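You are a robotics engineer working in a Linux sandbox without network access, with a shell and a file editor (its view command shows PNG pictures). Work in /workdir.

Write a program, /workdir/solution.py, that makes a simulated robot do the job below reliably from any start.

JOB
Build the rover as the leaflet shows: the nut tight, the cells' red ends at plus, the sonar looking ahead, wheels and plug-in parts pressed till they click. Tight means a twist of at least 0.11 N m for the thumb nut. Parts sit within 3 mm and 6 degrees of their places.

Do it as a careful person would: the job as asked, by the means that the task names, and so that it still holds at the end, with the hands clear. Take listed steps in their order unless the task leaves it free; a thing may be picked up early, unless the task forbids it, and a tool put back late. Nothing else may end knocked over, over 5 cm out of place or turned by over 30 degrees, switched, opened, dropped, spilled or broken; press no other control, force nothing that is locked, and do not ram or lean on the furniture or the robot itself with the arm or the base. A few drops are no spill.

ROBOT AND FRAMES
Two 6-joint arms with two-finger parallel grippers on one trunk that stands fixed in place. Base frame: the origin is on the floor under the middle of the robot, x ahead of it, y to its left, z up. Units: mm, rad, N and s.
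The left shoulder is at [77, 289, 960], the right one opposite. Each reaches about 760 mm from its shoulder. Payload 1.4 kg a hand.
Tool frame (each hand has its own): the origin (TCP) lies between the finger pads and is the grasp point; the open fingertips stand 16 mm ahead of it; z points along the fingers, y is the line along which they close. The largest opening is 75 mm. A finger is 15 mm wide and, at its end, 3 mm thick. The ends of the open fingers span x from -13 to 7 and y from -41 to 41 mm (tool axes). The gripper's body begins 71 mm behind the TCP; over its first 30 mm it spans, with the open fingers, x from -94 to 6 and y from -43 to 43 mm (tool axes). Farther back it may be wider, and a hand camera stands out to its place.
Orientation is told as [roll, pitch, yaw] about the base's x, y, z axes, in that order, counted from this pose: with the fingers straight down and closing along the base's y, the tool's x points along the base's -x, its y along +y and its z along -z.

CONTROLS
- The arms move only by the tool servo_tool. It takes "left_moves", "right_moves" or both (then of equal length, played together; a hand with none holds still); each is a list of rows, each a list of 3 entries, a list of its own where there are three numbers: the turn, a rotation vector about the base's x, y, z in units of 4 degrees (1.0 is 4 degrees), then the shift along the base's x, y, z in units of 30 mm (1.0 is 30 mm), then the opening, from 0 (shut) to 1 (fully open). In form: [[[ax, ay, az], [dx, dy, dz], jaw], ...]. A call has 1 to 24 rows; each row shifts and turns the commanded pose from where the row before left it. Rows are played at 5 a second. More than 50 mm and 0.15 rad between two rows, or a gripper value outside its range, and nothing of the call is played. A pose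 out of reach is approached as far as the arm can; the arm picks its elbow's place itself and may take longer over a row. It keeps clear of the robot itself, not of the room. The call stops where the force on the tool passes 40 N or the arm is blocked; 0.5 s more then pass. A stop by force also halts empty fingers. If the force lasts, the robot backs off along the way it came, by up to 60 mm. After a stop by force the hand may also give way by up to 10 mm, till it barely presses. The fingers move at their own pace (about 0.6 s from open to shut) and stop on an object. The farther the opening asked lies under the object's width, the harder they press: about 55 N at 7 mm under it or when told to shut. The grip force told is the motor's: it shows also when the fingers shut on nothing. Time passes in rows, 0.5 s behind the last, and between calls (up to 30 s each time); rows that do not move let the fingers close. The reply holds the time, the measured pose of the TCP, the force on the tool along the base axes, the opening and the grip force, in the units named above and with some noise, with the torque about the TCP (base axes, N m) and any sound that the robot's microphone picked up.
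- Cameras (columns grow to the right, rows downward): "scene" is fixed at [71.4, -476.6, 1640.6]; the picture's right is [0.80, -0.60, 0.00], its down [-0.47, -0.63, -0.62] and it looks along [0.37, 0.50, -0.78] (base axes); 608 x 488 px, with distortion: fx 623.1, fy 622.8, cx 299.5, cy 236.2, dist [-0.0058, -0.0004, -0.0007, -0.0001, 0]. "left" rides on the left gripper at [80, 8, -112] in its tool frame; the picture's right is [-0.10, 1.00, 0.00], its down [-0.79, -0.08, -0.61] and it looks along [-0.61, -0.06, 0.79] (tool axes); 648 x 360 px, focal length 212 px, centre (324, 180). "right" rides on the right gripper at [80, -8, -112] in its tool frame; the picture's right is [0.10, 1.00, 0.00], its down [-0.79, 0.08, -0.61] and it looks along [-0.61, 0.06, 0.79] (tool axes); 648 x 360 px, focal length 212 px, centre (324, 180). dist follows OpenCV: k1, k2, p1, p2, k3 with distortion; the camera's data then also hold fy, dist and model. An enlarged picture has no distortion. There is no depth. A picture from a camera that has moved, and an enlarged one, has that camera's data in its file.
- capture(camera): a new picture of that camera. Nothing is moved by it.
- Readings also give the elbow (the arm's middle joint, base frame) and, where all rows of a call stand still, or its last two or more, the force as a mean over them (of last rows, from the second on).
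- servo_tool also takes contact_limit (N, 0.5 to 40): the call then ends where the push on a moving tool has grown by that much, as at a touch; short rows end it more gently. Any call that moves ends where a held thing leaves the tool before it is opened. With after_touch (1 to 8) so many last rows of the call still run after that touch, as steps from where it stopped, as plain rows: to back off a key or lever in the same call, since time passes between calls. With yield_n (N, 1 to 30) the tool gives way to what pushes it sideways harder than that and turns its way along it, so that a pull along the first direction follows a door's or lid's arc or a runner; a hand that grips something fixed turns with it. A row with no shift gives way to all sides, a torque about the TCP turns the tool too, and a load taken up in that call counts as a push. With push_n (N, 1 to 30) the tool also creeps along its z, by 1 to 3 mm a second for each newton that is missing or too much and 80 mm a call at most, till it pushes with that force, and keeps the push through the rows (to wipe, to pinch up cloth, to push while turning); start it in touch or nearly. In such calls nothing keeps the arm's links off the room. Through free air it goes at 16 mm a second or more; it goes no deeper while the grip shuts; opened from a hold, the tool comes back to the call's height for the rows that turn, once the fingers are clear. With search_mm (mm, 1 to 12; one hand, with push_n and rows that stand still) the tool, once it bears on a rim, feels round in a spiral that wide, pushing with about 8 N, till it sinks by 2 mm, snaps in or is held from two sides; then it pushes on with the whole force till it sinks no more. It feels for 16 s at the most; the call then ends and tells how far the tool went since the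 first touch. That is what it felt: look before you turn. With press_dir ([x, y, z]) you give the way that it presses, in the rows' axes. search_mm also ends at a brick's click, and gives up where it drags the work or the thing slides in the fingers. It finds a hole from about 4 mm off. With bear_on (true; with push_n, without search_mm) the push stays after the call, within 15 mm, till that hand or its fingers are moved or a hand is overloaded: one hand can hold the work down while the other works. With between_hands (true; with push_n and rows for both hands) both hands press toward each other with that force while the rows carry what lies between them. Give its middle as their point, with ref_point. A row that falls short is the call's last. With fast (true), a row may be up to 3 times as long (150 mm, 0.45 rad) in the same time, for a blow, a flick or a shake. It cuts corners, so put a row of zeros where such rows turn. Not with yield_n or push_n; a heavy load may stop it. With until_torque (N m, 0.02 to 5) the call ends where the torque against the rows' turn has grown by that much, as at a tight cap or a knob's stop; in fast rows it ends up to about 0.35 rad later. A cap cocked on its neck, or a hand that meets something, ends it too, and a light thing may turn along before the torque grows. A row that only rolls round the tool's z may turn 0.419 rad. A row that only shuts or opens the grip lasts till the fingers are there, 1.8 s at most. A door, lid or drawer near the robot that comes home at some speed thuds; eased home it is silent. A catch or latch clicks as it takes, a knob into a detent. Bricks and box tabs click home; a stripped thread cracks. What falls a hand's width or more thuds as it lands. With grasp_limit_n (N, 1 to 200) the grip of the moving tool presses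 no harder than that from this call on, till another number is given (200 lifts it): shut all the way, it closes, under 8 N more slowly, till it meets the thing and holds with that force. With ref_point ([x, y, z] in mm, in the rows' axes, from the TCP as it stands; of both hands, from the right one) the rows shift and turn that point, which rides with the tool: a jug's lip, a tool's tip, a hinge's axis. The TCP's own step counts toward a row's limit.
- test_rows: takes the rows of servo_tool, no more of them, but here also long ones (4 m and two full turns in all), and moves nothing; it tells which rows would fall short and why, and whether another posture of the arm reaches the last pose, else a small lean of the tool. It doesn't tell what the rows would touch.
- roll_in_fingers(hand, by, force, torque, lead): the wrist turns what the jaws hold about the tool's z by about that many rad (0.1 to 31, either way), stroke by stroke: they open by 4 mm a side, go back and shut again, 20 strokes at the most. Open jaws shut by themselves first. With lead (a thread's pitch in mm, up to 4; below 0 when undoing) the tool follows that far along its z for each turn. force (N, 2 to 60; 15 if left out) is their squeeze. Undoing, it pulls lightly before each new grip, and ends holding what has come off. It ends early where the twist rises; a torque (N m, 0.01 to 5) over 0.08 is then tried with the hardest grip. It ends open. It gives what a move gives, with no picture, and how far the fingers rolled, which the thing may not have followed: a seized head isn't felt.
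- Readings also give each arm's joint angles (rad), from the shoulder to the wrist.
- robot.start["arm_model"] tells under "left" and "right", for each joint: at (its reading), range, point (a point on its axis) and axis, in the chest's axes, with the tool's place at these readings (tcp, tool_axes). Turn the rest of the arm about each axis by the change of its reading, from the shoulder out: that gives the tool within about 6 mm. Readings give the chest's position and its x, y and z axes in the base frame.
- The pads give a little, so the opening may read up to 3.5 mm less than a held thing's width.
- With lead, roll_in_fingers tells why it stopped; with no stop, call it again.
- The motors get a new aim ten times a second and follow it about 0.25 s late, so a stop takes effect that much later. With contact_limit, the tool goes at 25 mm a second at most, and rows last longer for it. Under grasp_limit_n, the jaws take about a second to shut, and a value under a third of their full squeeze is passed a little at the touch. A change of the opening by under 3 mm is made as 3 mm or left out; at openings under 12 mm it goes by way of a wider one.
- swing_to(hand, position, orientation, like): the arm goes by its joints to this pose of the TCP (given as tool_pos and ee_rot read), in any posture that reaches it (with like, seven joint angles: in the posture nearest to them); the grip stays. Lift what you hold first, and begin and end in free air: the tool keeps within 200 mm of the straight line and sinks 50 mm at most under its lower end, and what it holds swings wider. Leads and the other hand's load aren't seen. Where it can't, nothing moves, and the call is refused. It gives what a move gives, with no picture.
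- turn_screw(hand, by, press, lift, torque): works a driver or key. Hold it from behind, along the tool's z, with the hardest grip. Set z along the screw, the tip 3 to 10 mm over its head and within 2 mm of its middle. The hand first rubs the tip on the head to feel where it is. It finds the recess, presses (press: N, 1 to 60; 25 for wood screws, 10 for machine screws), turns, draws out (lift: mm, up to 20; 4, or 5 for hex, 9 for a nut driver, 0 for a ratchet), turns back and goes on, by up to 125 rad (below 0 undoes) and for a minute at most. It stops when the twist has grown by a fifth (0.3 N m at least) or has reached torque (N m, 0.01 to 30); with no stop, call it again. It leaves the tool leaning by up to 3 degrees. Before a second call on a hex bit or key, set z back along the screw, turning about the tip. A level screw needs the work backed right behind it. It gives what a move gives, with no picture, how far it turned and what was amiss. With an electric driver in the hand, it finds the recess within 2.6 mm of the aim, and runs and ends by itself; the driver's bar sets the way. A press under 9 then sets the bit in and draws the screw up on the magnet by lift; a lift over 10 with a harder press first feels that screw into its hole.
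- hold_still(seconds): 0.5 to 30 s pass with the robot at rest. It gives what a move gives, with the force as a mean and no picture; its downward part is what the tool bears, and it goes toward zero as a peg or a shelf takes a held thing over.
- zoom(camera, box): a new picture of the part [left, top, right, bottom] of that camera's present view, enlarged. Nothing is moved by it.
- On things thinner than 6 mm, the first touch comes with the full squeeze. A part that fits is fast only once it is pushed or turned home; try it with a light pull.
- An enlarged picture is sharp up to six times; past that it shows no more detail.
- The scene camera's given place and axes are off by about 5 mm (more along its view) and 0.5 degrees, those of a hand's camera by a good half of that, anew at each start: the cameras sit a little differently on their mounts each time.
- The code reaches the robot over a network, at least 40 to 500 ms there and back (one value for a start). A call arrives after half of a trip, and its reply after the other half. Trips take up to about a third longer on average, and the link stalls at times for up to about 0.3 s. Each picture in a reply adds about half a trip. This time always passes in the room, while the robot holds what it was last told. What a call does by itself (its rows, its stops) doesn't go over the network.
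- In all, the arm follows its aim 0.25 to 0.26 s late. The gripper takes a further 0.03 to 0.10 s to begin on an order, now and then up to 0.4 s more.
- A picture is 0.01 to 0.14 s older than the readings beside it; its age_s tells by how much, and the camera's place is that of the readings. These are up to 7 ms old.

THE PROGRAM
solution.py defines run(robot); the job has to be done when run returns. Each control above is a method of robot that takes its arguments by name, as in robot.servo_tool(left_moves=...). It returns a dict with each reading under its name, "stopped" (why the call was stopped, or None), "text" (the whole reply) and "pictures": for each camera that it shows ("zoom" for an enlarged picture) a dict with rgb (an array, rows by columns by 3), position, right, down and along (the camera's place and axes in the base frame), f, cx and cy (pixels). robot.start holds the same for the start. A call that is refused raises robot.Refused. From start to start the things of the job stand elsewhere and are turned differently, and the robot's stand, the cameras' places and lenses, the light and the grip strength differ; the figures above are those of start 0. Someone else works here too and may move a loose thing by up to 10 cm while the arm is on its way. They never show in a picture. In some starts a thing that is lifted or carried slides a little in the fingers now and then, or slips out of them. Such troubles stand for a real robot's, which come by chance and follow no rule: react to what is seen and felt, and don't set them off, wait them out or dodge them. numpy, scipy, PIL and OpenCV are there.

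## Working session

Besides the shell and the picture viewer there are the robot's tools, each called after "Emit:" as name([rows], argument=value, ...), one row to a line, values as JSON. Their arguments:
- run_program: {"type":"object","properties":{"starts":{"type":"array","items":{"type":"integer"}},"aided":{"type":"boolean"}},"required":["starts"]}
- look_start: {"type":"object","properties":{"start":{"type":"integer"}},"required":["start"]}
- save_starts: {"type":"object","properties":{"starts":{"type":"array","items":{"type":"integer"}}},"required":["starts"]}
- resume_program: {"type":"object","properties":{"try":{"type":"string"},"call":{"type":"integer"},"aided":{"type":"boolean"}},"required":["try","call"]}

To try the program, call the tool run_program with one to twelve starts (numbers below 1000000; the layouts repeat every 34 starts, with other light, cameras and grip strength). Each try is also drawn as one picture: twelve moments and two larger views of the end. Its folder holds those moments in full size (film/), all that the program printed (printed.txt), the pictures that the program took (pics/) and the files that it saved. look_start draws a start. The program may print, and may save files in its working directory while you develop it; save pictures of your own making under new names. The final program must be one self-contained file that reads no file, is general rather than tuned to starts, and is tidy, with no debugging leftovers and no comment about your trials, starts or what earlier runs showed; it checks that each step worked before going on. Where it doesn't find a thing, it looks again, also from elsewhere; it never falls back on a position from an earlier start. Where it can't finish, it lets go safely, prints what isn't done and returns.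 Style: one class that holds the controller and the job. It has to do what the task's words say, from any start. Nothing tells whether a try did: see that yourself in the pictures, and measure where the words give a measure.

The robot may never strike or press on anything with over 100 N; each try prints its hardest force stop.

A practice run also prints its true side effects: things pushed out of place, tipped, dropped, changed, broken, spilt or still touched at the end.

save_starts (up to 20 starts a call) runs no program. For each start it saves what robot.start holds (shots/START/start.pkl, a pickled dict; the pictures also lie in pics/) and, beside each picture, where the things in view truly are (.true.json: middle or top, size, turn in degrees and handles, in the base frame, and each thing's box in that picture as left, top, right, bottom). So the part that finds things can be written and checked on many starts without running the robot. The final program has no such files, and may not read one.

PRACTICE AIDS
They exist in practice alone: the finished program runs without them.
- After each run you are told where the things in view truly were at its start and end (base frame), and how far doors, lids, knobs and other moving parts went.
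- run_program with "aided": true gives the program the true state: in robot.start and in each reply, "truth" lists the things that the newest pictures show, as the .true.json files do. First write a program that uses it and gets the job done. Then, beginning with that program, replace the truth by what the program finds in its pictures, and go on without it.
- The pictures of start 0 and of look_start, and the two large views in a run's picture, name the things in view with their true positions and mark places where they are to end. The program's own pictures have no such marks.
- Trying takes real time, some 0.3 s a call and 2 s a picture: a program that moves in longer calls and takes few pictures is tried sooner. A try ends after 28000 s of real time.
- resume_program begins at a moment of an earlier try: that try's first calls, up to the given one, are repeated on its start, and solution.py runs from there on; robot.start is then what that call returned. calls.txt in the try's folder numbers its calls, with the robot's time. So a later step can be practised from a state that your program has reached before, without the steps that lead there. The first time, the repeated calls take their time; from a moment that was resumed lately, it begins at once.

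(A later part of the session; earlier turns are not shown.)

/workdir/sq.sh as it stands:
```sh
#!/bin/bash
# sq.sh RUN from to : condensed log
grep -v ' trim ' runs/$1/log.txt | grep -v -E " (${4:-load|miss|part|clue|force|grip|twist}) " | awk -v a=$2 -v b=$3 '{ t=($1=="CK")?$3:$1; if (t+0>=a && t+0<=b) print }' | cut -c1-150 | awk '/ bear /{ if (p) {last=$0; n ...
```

Emit:
run_program(starts=[160,151,161,162,163,164,165,166,167,168,169,170])

```text
start 160: the program ran to its end; ended at 2286 s after 1204 calls; force stops 0; side effects: none; picture: runs/084_start160/film.png
truly, at the start (base frame, mm): rover chassis middle [447.0, 131.0, 766.0], turned -98.0 degrees; gear motor middle [362.0, 288.0, 750.0], turned -71.0 degrees; gear motor middle [365.0, -103.0, 750.0], turned -85.0 degrees; motor clamp middle [363.0, 387.0, 746.0], turned -128.0 degrees; rover wheel middle [596.0, 381.0, 768.0], turned -178.0 degrees; round cell middle [555.0, 340.0, 755.0], turned -88.0 degrees; line sensor middle [420.0, -101.0, 747.0], turned 76.0 degrees; rover wheel middle [598.0, 301.0, 768.0], turned -178.0 degrees; round cell middle [515.0, 339.0, 755.0], turned -88.0 degrees; line sensor middle [381.0, -1.0, 747.0], turned 83.0 degrees; thumb nut middle [554.0, 231.0, 747.0], turned 64.0 degrees; rover controller middle [537.0, -90.0, 748.0], turned -48.0 degrees; radio module middle [427.0, 12.0, 748.0], turned -162.0 degrees; sonar module middle [482.0, -13.0, 750.0], turned -130.0 degrees; tail lamp middle [335.0, -239.0, 748.0], turned -66.0 degrees; wheel rest middle [562.0, 340.0, 747.0], turned -88.0 degrees
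truly, at the end (base frame, mm): rover chassis middle [417.0, 168.0, 766.0], turned -86.0 degrees; gear motor middle [488.0, 136.0, 762.0], turned 94.0 degrees; gear motor middle [484.0, 208.0, 762.0], turned 92.0 degrees; motor clamp middle [486.0, 172.0, 774.0], turned 94.0 degrees; rover wheel middle [482.0, 232.0, 762.0], turned 3.0 degrees; round cell middle [436.0, 169.0, 761.0], turned -87.0 degrees; line sensor middle [308.0, 198.0, 765.0], turned 3.0 degrees; rover wheel middle [490.0, 112.0, 762.0], turned -176.0 degrees; round cell middle [394.0, 167.0, 762.0], turned -86.0 degrees; line sensor middle [313.0, 124.0, 765.0], turned 3.0 degrees; thumb nut middle [486.0, 172.0, 788.0], turned 51.0 degrees; rover controller middle [350.0, 184.0, 760.0], turned -87.0 degrees; radio module middle [353.0, 133.0, 760.0], turned -87.0 degrees; sonar module middle [306.0, 161.0, 766.0], turned -86.0 degrees; tail lamp middle [527.0, 175.0, 770.0], turned -87.0 degrees; small propeller middle [355.0, 695.0, 746.0], turned -86.0 degrees
The rover is built.

start 151: the program ran to its end; ended at 2220 s after 1335 calls; force stops 0; side effects: liner brain on the floor; picture: runs/084_start151/film.png
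truly, at the start (base frame, mm): rover chassis middle [388.0, 70.0, 766.0], turned -87.0 degrees; gear motor middle [388.0, 178.0, 750.0], turned -85.0 degrees; gear motor middle [266.0, -80.0, 750.0], turned -87.0 degrees; motor clamp middle [226.0, 107.0, 746.0], turned 89.0 degrees; rover wheel middle [481.0, 393.0, 768.0], turned 167.0 degrees; round cell middle [431.0, 363.0, 755.0], turned -103.0 degrees; line sensor middle [458.0, -145.0, 747.0], turned -11.0 degrees; rover wheel middle [463.0, 315.0, 768.0], turned 167.0 degrees; round cell middle [392.0, 372.0, 755.0], turned -103.0 degrees; line sensor middle [335.0, -159.0, 747.0], turned -159.0 degrees; thumb nut middle [400.0, 238.0, 747.0], turned -129.0 degrees; rover controller middle [218.0, 21.0, 748.0], turned 59.0 degrees; radio module middle [518.0, -220.0, 748.0], turned -120.0 degrees; sonar module middle [404.0, -86.0, 750.0], turned 88.0 degrees; tail lamp middle [268.0, -164.0, 748.0], turned -161.0 degrees; leaflet middle [642.0, 93.0, 873.0], turned -90.0 degrees
truly, at the end (base frame, mm): rover chassis middle [236.0, 62.0, 762.0], turned -63.0 degrees; gear motor middle [282.0, 124.0, 761.0], turned -149.0 degrees; gear motor middle [314.0, 61.0, 761.0], turned 29.0 degrees; motor clamp middle [297.0, 92.0, 774.0], turned 117.0 degrees; rover wheel middle [328.0, 34.0, 761.0], turned -150.0 degrees; round cell middle [431.0, 363.0, 755.0], turned -103.0 degrees; line sensor middle [458.0, -145.0, 747.0], turned -11.0 degrees; rover wheel middle [271.0, 147.0, 762.0], turned -153.0 degrees; round cell middle [392.0, 372.0, 755.0], turned -103.0 degrees; line sensor middle [335.0, -159.0, 747.0], turned -159.0 degrees; thumb nut middle [297.0, 92.0, 787.0], turned -163.0 degrees;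 rover controller middle [485.0, 159.0, 8.0], turned -76.0 degrees; radio module middle [518.0, -220.0, 748.0], turned -120.0 degrees; sonar module middle [404.0, -86.0, 750.0], turned 88.0 degrees; tail lamp middle [268.0, -164.0, 748.0], turned -161.0 degrees; wheel rest middle [437.0, 361.0, 747.0], turned -103.0 degrees
Setback (mount the motor clamp): the motor clamp could not be taken where it lay, and has been slid.
Setback (mount the thumb nut): the thumb nut is not where it was.
Setback (mount the wheel): the wheel does not go on.
Setback (mount the wheel): the wheel is not where it was.
Setback (mount the wheel): the chassis is not where it was.
Setback (mount the wheel): the chassis is nowhere to be seen.
Setback (bring the chassis within reach): the chassis is nowhere to be seen.
Setback (bring the chassis within reach): the chassis is nowhere to be seen.
Setback (bring the chassis within reach): the chassis is nowhere to be seen.
Setback (bring the chassis within reach): the chassis is nowhere to be seen.
Setback (bring the chassis within reach): the chassis is nowhere to be seen.
Setback (bring the chassis within reach): the chassis is nowhere to be seen.
Setback (bring the chassis within reach): the chassis is nowhere to be seen.
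Not done: bring the chassis within reach, and what follows that in the leaflet.

start 161: the program ran to its end; ended at 2535 s after 1465 calls; force stops 0; side effects: none; picture: runs/084_start161/film.png
truly, at the start (base frame, mm): rover chassis middle [434.0, 59.0, 766.0], turned -91.0 degrees; gear motor middle [355.0, 204.0, 750.0], turned -67.0 degrees; gear motor middle [460.0, -50.0, 750.0], turned -90.0 degrees; motor clamp middle [419.0, 265.0, 746.0], turned 126.0 degrees; rover wheel middle [595.0, 318.0, 768.0], turned -178.0 degrees; round cell middle [554.0, 277.0, 755.0], turned -88.0 degrees; line sensor middle [434.0, -140.0, 747.0], turned -77.0 degrees; rover wheel middle [597.0, 238.0, 768.0], turned -178.0 degrees; round cell middle [514.0, 276.0, 755.0], turned -88.0 degrees; line sensor middle [608.0, -16.0, 747.0], turned 94.0 degrees; thumb nut middle [531.0, 152.0, 747.0], turned -67.0 degrees; rover controller middle [584.0, -179.0, 748.0], turned -147.0 degrees; radio module middle [636.0, -299.0, 748.0], turned -13.0 degrees; sonar module middle [490.0, -128.0, 750.0], turned 139.0 degrees; tail lamp middle [372.0, -128.0, 748.0], turned -150.0 degrees; small propeller middle [355.0, 645.0, 746.0], turned -86.0 degrees
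truly, at the end (base frame, mm): rover chassis middle [416.0, -157.0, 766.0], turned -92.0 degrees; gear motor middle [486.0, -123.0, 762.0], turned -92.0 degrees; gear motor middle [484.0, -194.0, 762.0], turned -88.0 degrees; motor clamp middle [486.0, -159.0, 774.0], turned -91.0 degrees; rover wheel middle [484.0, -218.0, 762.0], turned -2.0 degrees; round cell middle [436.0, -157.0, 761.0], turned -92.0 degrees; line sensor middle [311.0, -117.0, 765.0], turned -3.0 degrees; rover wheel middle [487.0, -99.0, 762.0], turned -1.0 degrees; round cell middle [394.0, -156.0, 761.0], turned -91.0 degrees; line sensor middle [309.0, -191.0, 765.0], turned -2.0 degrees; thumb nut middle [486.0, -159.0, 788.0], turned -131.0 degrees; rover controller middle [351.0, -135.0, 760.0], turned 88.0 degrees; radio module middle [350.0, -186.0, 760.0], turned 89.0 degrees; sonar module middle [306.0, -154.0, 766.0], turned -92.0 degrees; tail lamp middle [527.0, -160.0, 770.0], turned 128.0 degrees; small propeller middle [355.0, 645.0, 746.0], turned -86.0 degrees
Setback (mount the radio): stopped in row 23 (right hand): the held thing left the tool; the commanded pose is now the measured one.
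Setback (mount the radio): the radio slipped out of the fingers.
The rover is built.

start 162: the program ran to its end; ended at 2899 s after 1431 calls; force stops 0; side effects: none; picture: runs/084_start162/film.png
truly, at the start (base frame, mm): rover chassis middle [458.0, -83.0, 766.0], turned 109.0 degrees; gear motor middle [311.0, 108.0, 750.0], turned -126.0 degrees; gear motor middle [323.0, -219.0, 750.0], turned -95.0 degrees; motor clamp middle [474.0, 382.0, 746.0], turned -2.0 degrees; rover wheel middle [472.0, 180.0, 768.0], turned -168.0 degrees; round cell middle [440.0, 132.0, 755.0], turned -78.0 degrees; line sensor middle [276.0, -63.0, 747.0], turned 108.0 degrees; rover wheel middle [489.0, 102.0, 768.0], turned -168.0 degrees; round cell middle [401.0, 123.0, 755.0], turned -78.0 degrees; line sensor middle [407.0, -288.0, 747.0], turned 57.0 degrees; thumb nut middle [569.0, 45.0, 747.0], turned -1.0 degrees; rover controller middle [288.0, -288.0, 748.0], turned -89.0 degrees; radio module middle [314.0, -347.0, 748.0], turned 126.0 degrees; sonar module middle [547.0, -428.0, 750.0], turned 53.0 degrees; tail lamp middle [284.0, -127.0, 748.0], turned -123.0 degrees; small propeller middle [305.0, 545.0, 746.0], turned -86.0 degrees
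truly, at the end (base frame, mm): rover chassis middle [361.0, -183.0, 766.0], turned 77.0 degrees; gear motor middle [301.0, -133.0, 762.0], turned -103.0 degrees; gear motor middle [285.0, -202.0, 762.0], turned -124.0 degrees; motor clamp middle [294.0, -167.0, 774.0], turned -103.0 degrees; rover wheel middle [279.0, -225.0, 762.0], turned 167.0 degrees; round cell middle [383.0, -189.0, 761.0], turned 77.0 degrees; line sensor middle [456.0, -244.0, 765.0], turned 76.0 degrees; rover wheel middle [307.0, -109.0, 762.0], turned -13.0 degrees; round cell middle [342.0, -179.0, 761.0], turned 77.0 degrees; line sensor middle [473.0, -172.0, 765.0], turned -104.0 degrees; thumb nut middle [293.0, -167.0, 788.0], turned -42.0 degrees; rover controller middle [420.0, -218.0, 760.0], turned -103.0 degrees; radio module middle [432.0, -168.0, 760.0], turned 76.0 degrees; sonar module middle [468.0, -209.0, 766.0], turned 76.0 degrees; tail lamp middle [253.0, -158.0, 770.0], turned 5.0 degrees; small propeller middle [305.0, 545.0, 746.0], turned -86.0 degrees
Setback (mount the motor clamp): the motor clamp is not where it was.
Setback (mount the cell): stopped in row 6 (left hand): the held thing left the tool; the commanded pose is now the measured one.
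Setback (mount the cell): the cell slipped out of the fingers.
Setback (mount the cell): the cell was missed by the fingers.
The rover is built.

start 163: the program ran to its end; ended at 2293 s after 1178 calls; force stops 0; side effects: none; picture: runs/084_start163/film.png
truly, at the start (base frame, mm): rover chassis middle [403.0, -76.0, 766.0], turned -88.0 degrees; gear motor middle [444.0, 35.0, 750.0], turned -101.0 degrees; gear motor middle [333.0, -275.0, 750.0], turned -113.0 degrees; motor clamp middle [321.0, 296.0, 746.0], turned -170.0 degrees; rover wheel middle [496.0, 276.0, 768.0], turned -152.0 degrees; round cell middle [478.0, 221.0, 755.0], turned -62.0 degrees; line sensor middle [522.0, -303.0, 747.0], turned 69.0 degrees; rover wheel middle [533.0, 205.0, 768.0], turned -152.0 degrees; round cell middle [442.0, 202.0, 755.0], turned -62.0 degrees; line sensor middle [378.0, -212.0, 747.0], turned -59.0 degrees; thumb nut middle [569.0, -29.0, 747.0], turned 46.0 degrees; rover controller middle [527.0, 91.0, 748.0], turned 160.0 degrees; radio module middle [347.0, -401.0, 748.0], turned 145.0 degrees; sonar module middle [517.0, -172.0, 750.0], turned -29.0 degrees; tail lamp middle [432.0, -312.0, 748.0], turned -101.0 degrees; small propeller middle [305.0, 545.0, 746.0], turned -86.0 degrees
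truly, at the end (base frame, mm): rover chassis middle [391.0, -124.0, 766.0], turned -89.0 degrees; gear motor middle [460.0, -88.0, 762.0], turned -107.0 degrees; gear motor middle [461.0, -159.0, 762.0], turned -89.0 degrees; motor clamp middle [460.0, -123.0, 774.0], turned 91.0 degrees; rover wheel middle [461.0, -183.0, 762.0], turned -179.0 degrees; round cell middle [411.0, -124.0, 761.0], turned -89.0 degrees; line sensor middle [285.0, -162.0, 765.0], turned 1.0 degrees; rover wheel middle [460.0, -64.0, 762.0], turned 0.0 degrees; round cell middle [369.0, -124.0, 761.0], turned -89.0 degrees; line sensor middle [284.0, -88.0, 765.0], turned 1.0 degrees; thumb nut middle [461.0, -123.0, 788.0], turned 106.0 degrees; rover controller middle [326.0, -105.0, 760.0], turned 90.0 degrees; sonar module middle [281.0, -125.0, 766.0], turned -90.0 degrees; tail lamp middle [502.0, -123.0, 770.0], turned -163.0 degrees; small propeller middle [305.0, 545.0, 746.0], turned -86.0 degrees; small propeller middle [357.0, 545.0, 746.0], turned -89.0 degrees
Setback (mount the line sensor): the line sensor is not where it was.
The rover is built.

start 164: the program ran to its end; ended at 2513 s after 1240 calls; force stops 0; side effects: none; picture: runs/084_start164/film.png
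truly, at the start (base frame, mm): rover chassis middle [403.0, -137.0, 766.0], turned -75.0 degrees; gear motor middle [388.0, 46.0, 750.0], turned -52.0 degrees; gear motor middle [331.0, -262.0, 750.0], turned -68.0 degrees; motor clamp middle [468.0, 32.0, 746.0], turned -100.0 degrees; rover wheel middle [491.0, 220.0, 768.0], turned 179.0 degrees; round cell middle [448.0, 180.0, 755.0], turned -91.0 degrees; line sensor middle [488.0, -353.0, 747.0], turned 45.0 degrees; rover wheel middle [490.0, 140.0, 768.0], turned 179.0 degrees; round cell middle [408.0, 181.0, 755.0], turned -91.0 degrees; line sensor middle [528.0, -297.0, 747.0], turned -93.0 degrees; thumb nut middle [531.0, -9.0, 747.0], turned 154.0 degrees; rover controller middle [360.0, -397.0, 748.0], turned -80.0 degrees; radio module middle [413.0, -388.0, 748.0], turned 27.0 degrees; sonar module middle [453.0, -277.0, 750.0], turned -31.0 degrees; tail lamp middle [510.0, -418.0, 748.0], turned -31.0 degrees; small propeller middle [305.0, 495.0, 746.0], turned -86.0 degrees
truly, at the end (base frame, mm): rover chassis middle [386.0, -127.0, 766.0], turned -92.0 degrees; gear motor middle [453.0, -165.0, 762.0], turned -21.0 degrees; gear motor middle [456.0, -94.0, 762.0], turned 90.0 degrees; motor clamp middle [455.0, -130.0, 774.0], turned -92.0 degrees; rover wheel middle [452.0, -189.0, 762.0], turned 178.0 degrees; round cell middle [405.0, -128.0, 761.0], turned -93.0 degrees; line sensor middle [281.0, -85.0, 765.0], turned -3.0 degrees; rover wheel middle [457.0, -70.0, 762.0], turned -2.0 degrees; round cell middle [363.0, -126.0, 761.0], turned -92.0 degrees; line sensor middle [278.0, -159.0, 765.0], turned -3.0 degrees; thumb nut middle [455.0, -130.0, 788.0], turned 140.0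 degrees; rover controller middle [321.0, -104.0, 760.0], turned 88.0 degrees; radio module middle [319.0, -155.0, 760.0], turned 88.0 degrees; sonar module middle [275.0, -122.0, 766.0], turned -92.0 degrees; tail lamp middle [496.0, -132.0, 770.0], turned -4.0 degrees; small propeller middle [305.0, 495.0, 746.0], turned -86.0 degrees
The rover is built.

start 165: the program ran to its end; ended at 2436 s after 1498 calls; force stops 0; side effects: none; picture: runs/084_start165/film.png
truly, at the start (base frame, mm): rover chassis middle [369.0, -121.0, 766.0], turned -95.0 degrees; gear motor middle [461.0, -12.0, 750.0], turned -109.0 degrees; gear motor middle [340.0, -223.0, 750.0], turned -90.0 degrees; motor clamp middle [380.0, 4.0, 746.0], turned -31.0 degrees; rover wheel middle [481.0, 266.0, 768.0], turned 173.0 degrees; round cell middle [434.0, 231.0, 755.0], turned -97.0 degrees; line sensor middle [282.0, -214.0, 747.0], turned 103.0 degrees; rover wheel middle [471.0, 186.0, 768.0], turned 173.0 degrees; round cell middle [395.0, 236.0, 755.0], turned -97.0 degrees; line sensor middle [518.0, -251.0, 747.0], turned 126.0 degrees; thumb nut middle [516.0, 11.0, 747.0], turned 153.0 degrees; rover controller middle [559.0, -186.0, 748.0], turned -67.0 degrees; radio module middle [541.0, -48.0, 748.0], turned -16.0 degrees; sonar module middle [409.0, -408.0, 750.0], turned -117.0 degrees; tail lamp middle [396.0, -240.0, 748.0], turned 167.0 degrees; small propeller middle [305.0, 545.0, 746.0], turned -86.0 degrees
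truly, at the end (base frame, mm): rover chassis middle [389.0, -134.0, 766.0], turned -91.0 degrees; gear motor middle [457.0, -171.0, 762.0], turned 88.0 degrees; motor clamp middle [458.0, -135.0, 774.0], turned 89.0 degrees; rover wheel middle [460.0, -75.0, 762.0], turned -2.0 degrees; round cell middle [408.0, -134.0, 761.0], turned -91.0 degrees; line sensor middle [283.0, -94.0, 765.0], turned -89.0 degrees; rover wheel middle [457.0, -195.0, 762.0], turned 179.0 degrees; round cell middle [366.0, -133.0, 761.0], turned -91.0 degrees; line sensor middle [281.0, -168.0, 765.0], turned -1.0 degrees; thumb nut middle [458.0, -135.0, 788.0], turned -112.0 degrees; rover controller middle [324.0, -112.0, 760.0], turned -91.0 degrees; radio module middle [323.0, -163.0, 760.0], turned 89.0 degrees; sonar module middle [278.0, -131.0, 766.0], turned -91.0 degrees; small propeller middle [305.0, 545.0, 746.0], turned -86.0 degrees; small propeller middle [357.0, 545.0, 746.0], turned -89.0 degrees; small propeller middle [409.0, 545.0, 746.0], turned -95.0 degrees
Setback (mount the thumb nut): the thumb nut is not in its seat.
Setback (press the line sensor home): the line sensor needs a harder push.
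Setback (mount the sonar): stopped in row 22 (right hand): the held thing left the tool; the commanded pose is now the measured one.
Setback (mount the sonar): the sonar slipped out of the fingers.
The rover is built.

start 166: the program ran to its end; ended at 2050 s after 1217 calls; force stops 0; side effects: none; picture: runs/084_start166/film.png
truly, at the start (base frame, mm): rover chassis middle [455.0, -149.0, 766.0], turned 88.0 degrees; gear motor middle [429.0, 56.0, 750.0], turned -85.0 degrees; gear motor middle [437.0, -268.0, 750.0], turned -50.0 degrees; motor clamp middle [534.0, -16.0, 746.0], turned -171.0 degrees; rover wheel middle [588.0, 175.0, 768.0], turned 175.0 degrees; round cell middle [543.0, 138.0, 755.0], turned -95.0 degrees; line sensor middle [382.0, -55.0, 747.0], turned 9.0 degrees; rover wheel middle [582.0, 95.0, 768.0], turned 175.0 degrees; round cell middle [503.0, 141.0, 755.0], turned -95.0 degrees; line sensor middle [467.0, -435.0, 747.0], turned -100.0 degrees; thumb nut middle [609.0, -82.0, 747.0], turned 12.0 degrees; rover controller middle [348.0, -392.0, 748.0], turned 96.0 degrees; radio module middle [434.0, -58.0, 748.0], turned -98.0 degrees; sonar module middle [343.0, -307.0, 750.0], turned 21.0 degrees; tail lamp middle [611.0, -373.0, 748.0], turned 119.0 degrees; small propeller middle [355.0, 495.0, 746.0], turned -86.0 degrees
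truly, at the end (base frame, mm): rover chassis middle [390.0, -162.0, 766.0], turned 88.0 degrees; gear motor middle [322.0, -124.0, 761.0], turned -163.0 degrees; gear motor middle [320.0, -195.0, 762.0], turned -17.0 degrees; motor clamp middle [322.0, -159.0, 774.0], turned -92.0 degrees; rover wheel middle [323.0, -100.0, 762.0], turned -2.0 degrees; round cell middle [413.0, -162.0, 761.0], turned 88.0 degrees; line sensor middle [498.0, -128.0, 765.0], turned -2.0 degrees; rover wheel middle [320.0, -219.0, 762.0], turned 179.0 degrees; round cell middle [371.0, -161.0, 760.0], turned 89.0 degrees; line sensor middle [496.0, -202.0, 765.0], turned 178.0 degrees; thumb nut middle [321.0, -159.0, 787.0], turned 13.0 degrees; rover controller middle [455.0, -184.0, 760.0], turned -92.0 degrees; radio module middle [457.0, -133.0, 760.0], turned -92.0 degrees; sonar module middle [501.0, -165.0, 766.0], turned 88.0 degrees; tail lamp middle [280.0, -158.0, 769.0], turned -32.0 degrees; small propeller middle [355.0, 495.0, 746.0], turned -86.0 degrees
Setback (mount the cell): the cell is not where it was.
The rover is built.

start 167: the program ran to its end; ended at 2107 s after 1202 calls; force stops 0; side effects: none; picture: runs/084_start167/film.png
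truly, at the start (base frame, mm): rover chassis middle [448.0, -33.0, 766.0], turned 176.0 degrees; gear motor middle [346.0, 169.0, 750.0], turned -110.0 degrees; gear motor middle [319.0, -160.0, 750.0], turned -90.0 degrees; motor clamp middle [429.0, 379.0, 746.0], turned -89.0 degrees; rover wheel middle [518.0, 289.0, 768.0], turned 178.0 degrees; round cell middle [475.0, 251.0, 755.0], turned -92.0 degrees; line sensor middle [569.0, 126.0, 747.0], turned -11.0 degrees; rover wheel middle [515.0, 209.0, 768.0], turned 178.0 degrees; round cell middle [435.0, 252.0, 755.0], turned -92.0 degrees; line sensor middle [306.0, 40.0, 747.0], turned -34.0 degrees; thumb nut middle [550.0, -45.0, 747.0], turned 28.0 degrees; rover controller middle [313.0, -309.0, 748.0], turned -169.0 degrees; radio module middle [308.0, -31.0, 748.0], turned -114.0 degrees; sonar module middle [421.0, -211.0, 750.0], turned -124.0 degrees; tail lamp middle [519.0, -212.0, 748.0], turned -56.0 degrees; wheel rest middle [481.0, 250.0, 747.0], turned -92.0 degrees
truly, at the end (base frame, mm): rover chassis middle [372.0, 92.0, 766.0], turned -87.0 degrees; gear motor middle [440.0, 130.0, 762.0], turned -81.0 degrees; gear motor middle [443.0, 59.0, 762.0], turned -88.0 degrees; motor clamp middle [441.0, 95.0, 774.0], turned 92.0 degrees; rover wheel middle [444.0, 35.0, 762.0], turned -177.0 degrees; round cell middle [392.0, 93.0, 761.0], turned -88.0 degrees; line sensor middle [264.0, 124.0, 765.0], turned -87.0 degrees; rover wheel middle [439.0, 155.0, 762.0], turned 3.0 degrees; round cell middle [350.0, 91.0, 762.0], turned -87.0 degrees; line sensor middle [268.0, 50.0, 765.0], turned -88.0 degrees; thumb nut middle [442.0, 95.0, 788.0], turned -44.0 degrees; rover controller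 middle [306.0, 109.0, 760.0], turned -87.0 degrees; radio module middle [308.0, 58.0, 760.0], turned -87.0 degrees; sonar module middle [262.0, 87.0, 766.0], turned -88.0 degrees; tail lamp middle [483.0, 97.0, 770.0], turned 23.0 degrees; small propeller middle [305.0, 645.0, 746.0], turned -86.0 degrees
Setback (mount the sonar): the sonar is not where it was put.
The rover is built.

start 168: the program ran to its end; ended at 2120 s after 1254 calls; force stops 0; side effects: none; picture: runs/084_start168/film.png
truly, at the start (base frame, mm): rover chassis middle [453.0, -16.0, 766.0], turned -92.0 degrees; gear motor middle [353.0, 156.0, 750.0], turned -93.0 degrees; gear motor middle [294.0, -163.0, 750.0], turned -59.0 degrees; motor clamp middle [595.0, 349.0, 746.0], turned -119.0 degrees; rover wheel middle [498.0, 179.0, 768.0], turned 171.0 degrees; round cell middle [450.0, 146.0, 755.0], turned -99.0 degrees; line sensor middle [299.0, -71.0, 747.0], turned 84.0 degrees; rover wheel middle [485.0, 100.0, 768.0], turned 171.0 degrees; round cell middle [410.0, 153.0, 755.0], turned -99.0 degrees; line sensor middle [362.0, -209.0, 747.0], turned -144.0 degrees; thumb nut middle [569.0, 153.0, 747.0], turned -63.0 degrees; rover controller middle [522.0, -123.0, 748.0], turned 132.0 degrees; radio module middle [329.0, -301.0, 748.0], turned 148.0 degrees; sonar module middle [369.0, -146.0, 750.0], turned 98.0 degrees; tail lamp middle [459.0, -247.0, 748.0], turned 46.0 degrees; small propeller middle [305.0, 595.0, 746.0], turned -86.0 degrees
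truly, at the end (base frame, mm): rover chassis middle [377.0, -74.0, 766.0], turned -88.0 degrees; gear motor middle [445.0, -37.0, 762.0], turned -94.0 degrees; gear motor middle [448.0, -108.0, 762.0], turned -88.0 degrees; motor clamp middle [446.0, -72.0, 774.0], turned 92.0 degrees; rover wheel middle [445.0, -12.0, 762.0], turned 2.0 degrees; round cell middle [397.0, -73.0, 761.0], turned -88.0 degrees; line sensor middle [272.0, -114.0, 765.0], turned 2.0 degrees; rover wheel middle [448.0, -132.0, 762.0], turned -178.0 degrees; round cell middle [355.0, -75.0, 762.0], turned -88.0 degrees; line sensor middle [269.0, -40.0, 765.0], turned 2.0 degrees; thumb nut middle [446.0, -72.0, 788.0], turned 149.0 degrees; rover controller middle [311.0, -56.0, 760.0], turned -88.0 degrees; radio module middle [313.0, -107.0, 760.0], turned -88.0 degrees; sonar module middle [267.0, -77.0, 766.0], turned -88.0 degrees; tail lamp middle [487.0, -71.0, 770.0], turned -38.0 degrees; small propeller middle [305.0, 595.0, 746.0], turned -86.0 degrees
Setback (bring the chassis within reach): stopped in row 22 (left hand): the held thing left the tool; the commanded pose is now the measured one.
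Setback (bring the chassis within reach): the line sensor slipped out of the fingers.
The rover is built.

start 169: the program ran to its end; ended at 2273 s after 1326 calls; force stops 0; side effects: none; picture: runs/084_start169/film.png
truly, at the start (base frame, mm): rover chassis middle [488.0, -32.0, 766.0], turned -104.0 degrees; gear motor middle [445.0, 99.0, 750.0], turned -55.0 degrees; gear motor middle [363.0, -162.0, 750.0], turned -74.0 degrees; motor clamp middle [413.0, 294.0, 746.0], turned 100.0 degrees; rover wheel middle [600.0, 276.0, 768.0], turned 176.0 degrees; round cell middle [555.0, 239.0, 755.0], turned -94.0 degrees; line sensor middle [489.0, -190.0, 747.0], turned -77.0 degrees; rover wheel middle [594.0, 196.0, 768.0], turned 176.0 degrees; round cell middle [515.0, 242.0, 755.0], turned -94.0 degrees; line sensor middle [664.0, -324.0, 747.0], turned -126.0 degrees; thumb nut middle [604.0, 98.0, 747.0], turned 121.0 degrees; rover controller middle [444.0, -413.0, 748.0], turned 116.0 degrees; radio module middle [399.0, -276.0, 748.0], turned 32.0 degrees; sonar module middle [520.0, -403.0, 750.0], turned 12.0 degrees; tail lamp middle [666.0, -264.0, 748.0], turned -56.0 degrees; small propeller middle [355.0, 595.0, 746.0], turned -86.0 degrees
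truly, at the end (base frame, mm): rover chassis middle [413.0, -160.0, 766.0], turned -86.0 degrees; gear motor middle [480.0, -120.0, 762.0], turned -86.0 degrees; gear motor middle [485.0, -191.0, 762.0], turned -77.0 degrees; motor clamp middle [482.0, -156.0, 774.0], turned -86.0 degrees; rover wheel middle [478.0, -96.0, 762.0], turned 4.0 degrees; round cell middle [432.0, -159.0, 761.0], turned -86.0 degrees; line sensor middle [304.0, -131.0, 765.0], turned 4.0 degrees; rover wheel middle [487.0, -215.0, 762.0], turned -175.0 degrees; round cell middle [390.0, -162.0, 761.0], turned -86.0 degrees; line sensor middle [309.0, -205.0, 765.0], turned 4.0 degrees; thumb nut middle [482.0, -155.0, 788.0], turned 52.0 degrees; rover controller middle [346.0, -145.0, 760.0], turned -86.0 degrees; radio module middle [350.0, -196.0, 760.0], turned 94.0 degrees; sonar module middle [303.0, -169.0, 766.0], turned -86.0 degrees; tail lamp middle [523.0, -152.0, 770.0], turned -117.0 degrees; small propeller middle [355.0, 595.0, 746.0], turned -86.0 degrees
Setback (mount the cell): stopped in row 11 (left hand): the held thing left the tool; the commanded pose is now the measured one.
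Setback (mount the cell): the cell slipped out of the fingers.
The rover is built.

start 170: the program ran to its end; ended at 2624 s after 1540 calls; force stops 0; side effects: none; picture: runs/084_start170/film.png
truly, at the start (base frame, mm): rover chassis middle [507.0, 52.0, 766.0], turned -86.0 degrees; gear motor middle [324.0, 139.0, 750.0], turned -94.0 degrees; gear motor middle [442.0, -109.0, 750.0], turned -83.0 degrees; motor clamp middle [496.0, 405.0, 746.0], turned 164.0 degrees; rover wheel middle [604.0, 314.0, 768.0], turned 172.0 degrees; round cell middle [556.0, 280.0, 755.0], turned -98.0 degrees; line sensor middle [515.0, -271.0, 747.0], turned 39.0 degrees; rover wheel middle [592.0, 235.0, 768.0], turned 172.0 degrees; round cell middle [517.0, 286.0, 755.0], turned -98.0 degrees; line sensor middle [657.0, -219.0, 747.0], turned -36.0 degrees; thumb nut middle [552.0, 157.0, 747.0], turned 19.0 degrees; rover controller middle [457.0, -218.0, 748.0], turned -76.0 degrees; radio module middle [442.0, -38.0, 748.0], turned 40.0 degrees; sonar module middle [510.0, -75.0, 750.0], turned 175.0 degrees; tail lamp middle [593.0, -98.0, 748.0], turned -86.0 degrees; small propeller middle [355.0, 645.0, 746.0], turned -86.0 degrees
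truly, at the end (base frame, mm): rover chassis middle [414.0, -159.0, 766.0], turned -86.0 degrees; gear motor middle [480.0, -118.0, 762.0], turned -85.0 degrees; gear motor middle [485.0, -189.0, 762.0], turned 180.0 degrees; motor clamp middle [483.0, -154.0, 774.0], turned -86.0 degrees; rover wheel middle [478.0, -94.0, 762.0], turned 5.0 degrees; round cell middle [433.0, -157.0, 761.0], turned -86.0 degrees; line sensor middle [305.0, -130.0, 765.0], turned 94.0 degrees; rover wheel middle [487.0, -213.0, 762.0], turned -176.0 degrees; round cell middle [391.0, -160.0, 761.0], turned -85.0 degrees; line sensor middle [310.0, -204.0, 765.0], turned -86.0 degrees; thumb nut middle [483.0, -153.0, 788.0], turned -70.0 degrees; rover controller middle [347.0, -144.0, 760.0], turned 94.0 degrees; radio module middle [351.0, -195.0, 760.0], turned 94.0 degrees; sonar module middle [304.0, -167.0, 766.0], turned -86.0 degrees; tail lamp middle [524.0, -150.0, 770.0], turned 139.0 degrees; small propeller middle [355.0, 645.0, 746.0], turned -86.0 degrees
The rover is built.
```

```bash
cd /workdir; for s in 160 161 162 163 164 165 166 167 168 169 170; do echo -n "$s:$(grep -h ' heard ' runs/084_start$s/log.txt | grep -o snap | wc -l)/$(grep -h ' heard ' runs/084_start$s/log.txt | grep -o pop | wc -l) "; done; echo; grep -n -E "^CK|setback|station" runs/084_start151/log.txt | cut -c1-110 | head -34
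```

```text
160:10/0 161:10/0 162:10/0 163:10/0 164:10/0 165:10/0 166:10/0 167:10/0 168:10/0 169:10/0 170:10/0 
1:CK 0 0 find the parts
19:CK 89 117 find the motor clamp
22:CK 105 144 bring the chassis within reach
23: 144.0 station [380.  80.] -90.00000000000004 []
26:CK 122 177 mount the gear motor
48:CK 154 234 mount the gear motor
69:CK 182 274 mount the motor clamp
73: 308.6 setback the motor clamp could not be taken where it lay, and has been slid
75:CK 197 317 find the motor clamp
77:CK 202 322 mount the motor clamp
102:CK 233 368 mount the thumb nut
105: 374.3 setback the thumb nut is not where it was
107:CK 241 383 find the thumb nut
113:CK 252 399 mount the thumb nut
156:CK 298 470 tighten the thumb nut
215:CK 553 975 mount the wheel
254:CK 599 1040 mount the wheel
520:1361.1 setback the wheel does not go on
526:CK 882 1448 bring the chassis within reach
527:1448.2 station [370. 170.] -89.99999999999997 ['controller']
529:CK 899 1505 mount the wheel
532:1514.6 setback the wheel is not where it was
534:CK 908 1524 find the wheel
536:CK 921 1543 bring the chassis within reach
537:1542.6 station [369.74 165.93] -90.33602540747341 ['wheel']
548:CK 944 1583 mount the wheel
555:1607.2 setback the chassis is not where it was
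559:1696.3 setback the chassis is nowhere to be seen
561:1769.0 setback the chassis is nowhere to be seen
563:1842.2 setback the chassis is nowhere to be seen
565:1916.5 setback the chassis is nowhere to be seen
567:1989.3 setback the chassis is nowhere to be seen
569:2064.0 setback the chassis is nowhere to be seen
571:2137.7 setback the chassis is nowhere to be seen
```

```bash
cd /workdir; ./sq.sh 084_start151 975 1130 "load|part" | cut -c1-90 | head -50; echo ...; ./sq.sh 084_start151 1130 1361 none | grep -E " force | stood " | cut -c1-80; echo ...; ./sq.sh 084_start151 1355 1700 "load" | cut -c1-110
```

```text
 975.4 inspect thumb nut 0.94 177 [-0.9  0.3 -1.9  0.4  0.6  0.1] loose [-1.4  0.5 -3. ] d
CK 553 975 mount the wheel
 975.4 plan wheel left SEAT [0. 0.] 43.0
 995.6 grip 43.0 42.1 [-0.8  0.   0.   0.   0.  -0. ]
1007.6 miss [-7.4 -3.2 27.2 -0.6 -0.1  0.2]
1009.9 miss [ 3.3 -0.4  3.7 -0.1 -0.3 -0.3]
1012.2 miss [ 0.3  0.1 -1.  -0.2  0.7 -0.2]
1012.2 miss [-7.7  5.4  2.7 -0.2  0.8 -0.1]
1018.5 stood 0.95 [ 0.  -1.4  3.2 -0.9 -0.  -0.2]
1018.5 miss [ 0.3 -2.  -0.6 -1.4  0.4 -0.5]
1020.8 miss [-1.8  0.7 -0.1 -1.1  1.2 -2.7]
1023.1 miss [-2.3  0.8  0.1 -1.   1.3 -2.6]
1025.4 miss [-1.9  0.7 -0.1 -1.1  1.1 -2.6]
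1025.4 miss [-10.5   4.3  -0.   -1.1   1.   -2.6]
1028.1 miss [ 0.4  0.2  1.1 -0.6  1.4 -4.1]
1031.7 miss [ 5.   0.4  0.9 -0.   0.9 -4.7]
1034.2 miss [ 8.   0.2  1.2 -0.3  1.1 -4.2]
1034.2 force [-2.08  1.91  0.89] [377.51  84.  ]
1040.0 inspect wheel 0.97 465 [-3.2 -0.2  0.4 -0.1  0.   0.3] loose [-3.6 -0.1  1.3] d 181
CK 599 1040 mount the wheel
1040.0 plan wheel left [319. -51.] [0. 0.] 16.0
1060.7 grip 16.0 15.9 [-0.4  0.  -0.5  0.  -0.1 -0. ]
1082.0 plan wheel right SEAT [0. 0.] 43.0
1106.3 grip 43.0 42.1 [-0.7  0.   0.4  0.  -0.2 -0. ]
1114.6 miss [10.3 -1.8 29.6 -0.6  0.1 -0.3]
1117.2 miss [-1.9 -2.7  3.5 -0.3 -0.4 -0. ]
1119.5 miss [-1.7 -0.1  1.8  0.1 -0.7  0.3]
1119.5 miss [ 4.   7.4  5.5 -0.1 -0.7  0.4]
1125.8 stood 0.89 [-0.5  1.4  1.9  1.6 -0.  -0. ]
1125.8 miss [-0.2 -2.4 -1.7 -0.7  0.9  0.1]
1128.1 miss [ 1.3  1.2 -1.2 -0.5  0.   2.4]
...
1141.3 force [0.5 0.7 2.1] [376.76  89.79]
1164.7 force [ 0.  -0.6 -0.4] [375.51  94.51]
1188.8 force [ 0.1 -0.9 -0.8] [372.73 100.92]
1215.4 force [-1.52 -3.93 -0.2 ] [368.13 108.87]
1227.5 stood 0.81 [ 0.9 -0.7 -3.8  3.9  0.6  1.2]
1247.5 force [ 0.5  0.4 -0.6] [366.98 118.82]
1271.3 force [-0.2 -1.5 -0.6] [364.45 123.2 ]
1296.9 force [-2.38 -4.74  0.76] [362.11 126.82]
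1329.8 force [-2.59 -5.05  0.73] [368.31 125.47]
1356.0 force [-2.27 -4.29  0.87] [391.26 119.41]
...
1356.0 miss [-10.3  -1.7  -2.6  14.2  -6.2  -2.4]
1356.0 force [-2.27 -4.29  0.87] [391.26 119.41]
1361.1 setback the wheel does not go on
1361.1 recover
1370.4 heard thud, thud
1383.0 part wheel 0.82 502 [-0.2 -2.9 -0.   0.3 -0.2  3.1]
CK 882 1448 bring the chassis within reach
1448.2 station [370. 170.] -89.99999999999997 ['controller']
CK 899 1505 mount the wheel
1505.1 plan wheel left SEAT [6. 6.] 43.0
1514.6 part wheel 0.00 498 [ 0.  0. -0. -0.  0. -0.]
1514.6 setback the wheel is not where it was
1514.6 recover
CK 908 1524 find the wheel
1542.6 clue wheel 0.97 [438. 106. 767.] [0. 0. 1.]
CK 921 1543 bring the chassis within reach
1542.6 station [369.74 165.93] -90.33602540747341 ['wheel']
1553.3 part wheel 0.94 367 [ 1.2 -1.7 -0.7  0.   0.  -0.3]
1557.4 part wheel 0.93 378 [ 0.2 -0.5  0.4 -0.1  0.  -0. ]
1559.9 grip 43.0 42.1 [ 0.3  0.   0.7 -0.  -0.1 -0. ]
1583.2 part wheel 0.67 482 [ 5.1 -3.2  0.7 -0.2 -0.3 -2.1]
CK 944 1583 mount the wheel
1583.2 plan wheel left SEAT [18. 18.] 43.0
1590.1 part wheel 0.64 537 [-0.9  0.2  0.3  0.   0.  -0.1]
1593.6 part wheel 0.56 536 [-0.2  0.8  0.1  0.   0.   0.1]
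1597.2 grip 43.0 42.1 [ 0.2  0.   1.  -0.  -0.3  0. ]
1607.2 setback the chassis is not where it was
1607.2 recover
1627.5 part wheel 0.71 510 [-2.  -0.   0.1 -0.1 -0.1  0.3]
1696.3 setback the chassis is nowhere to be seen
1696.3 recover
```

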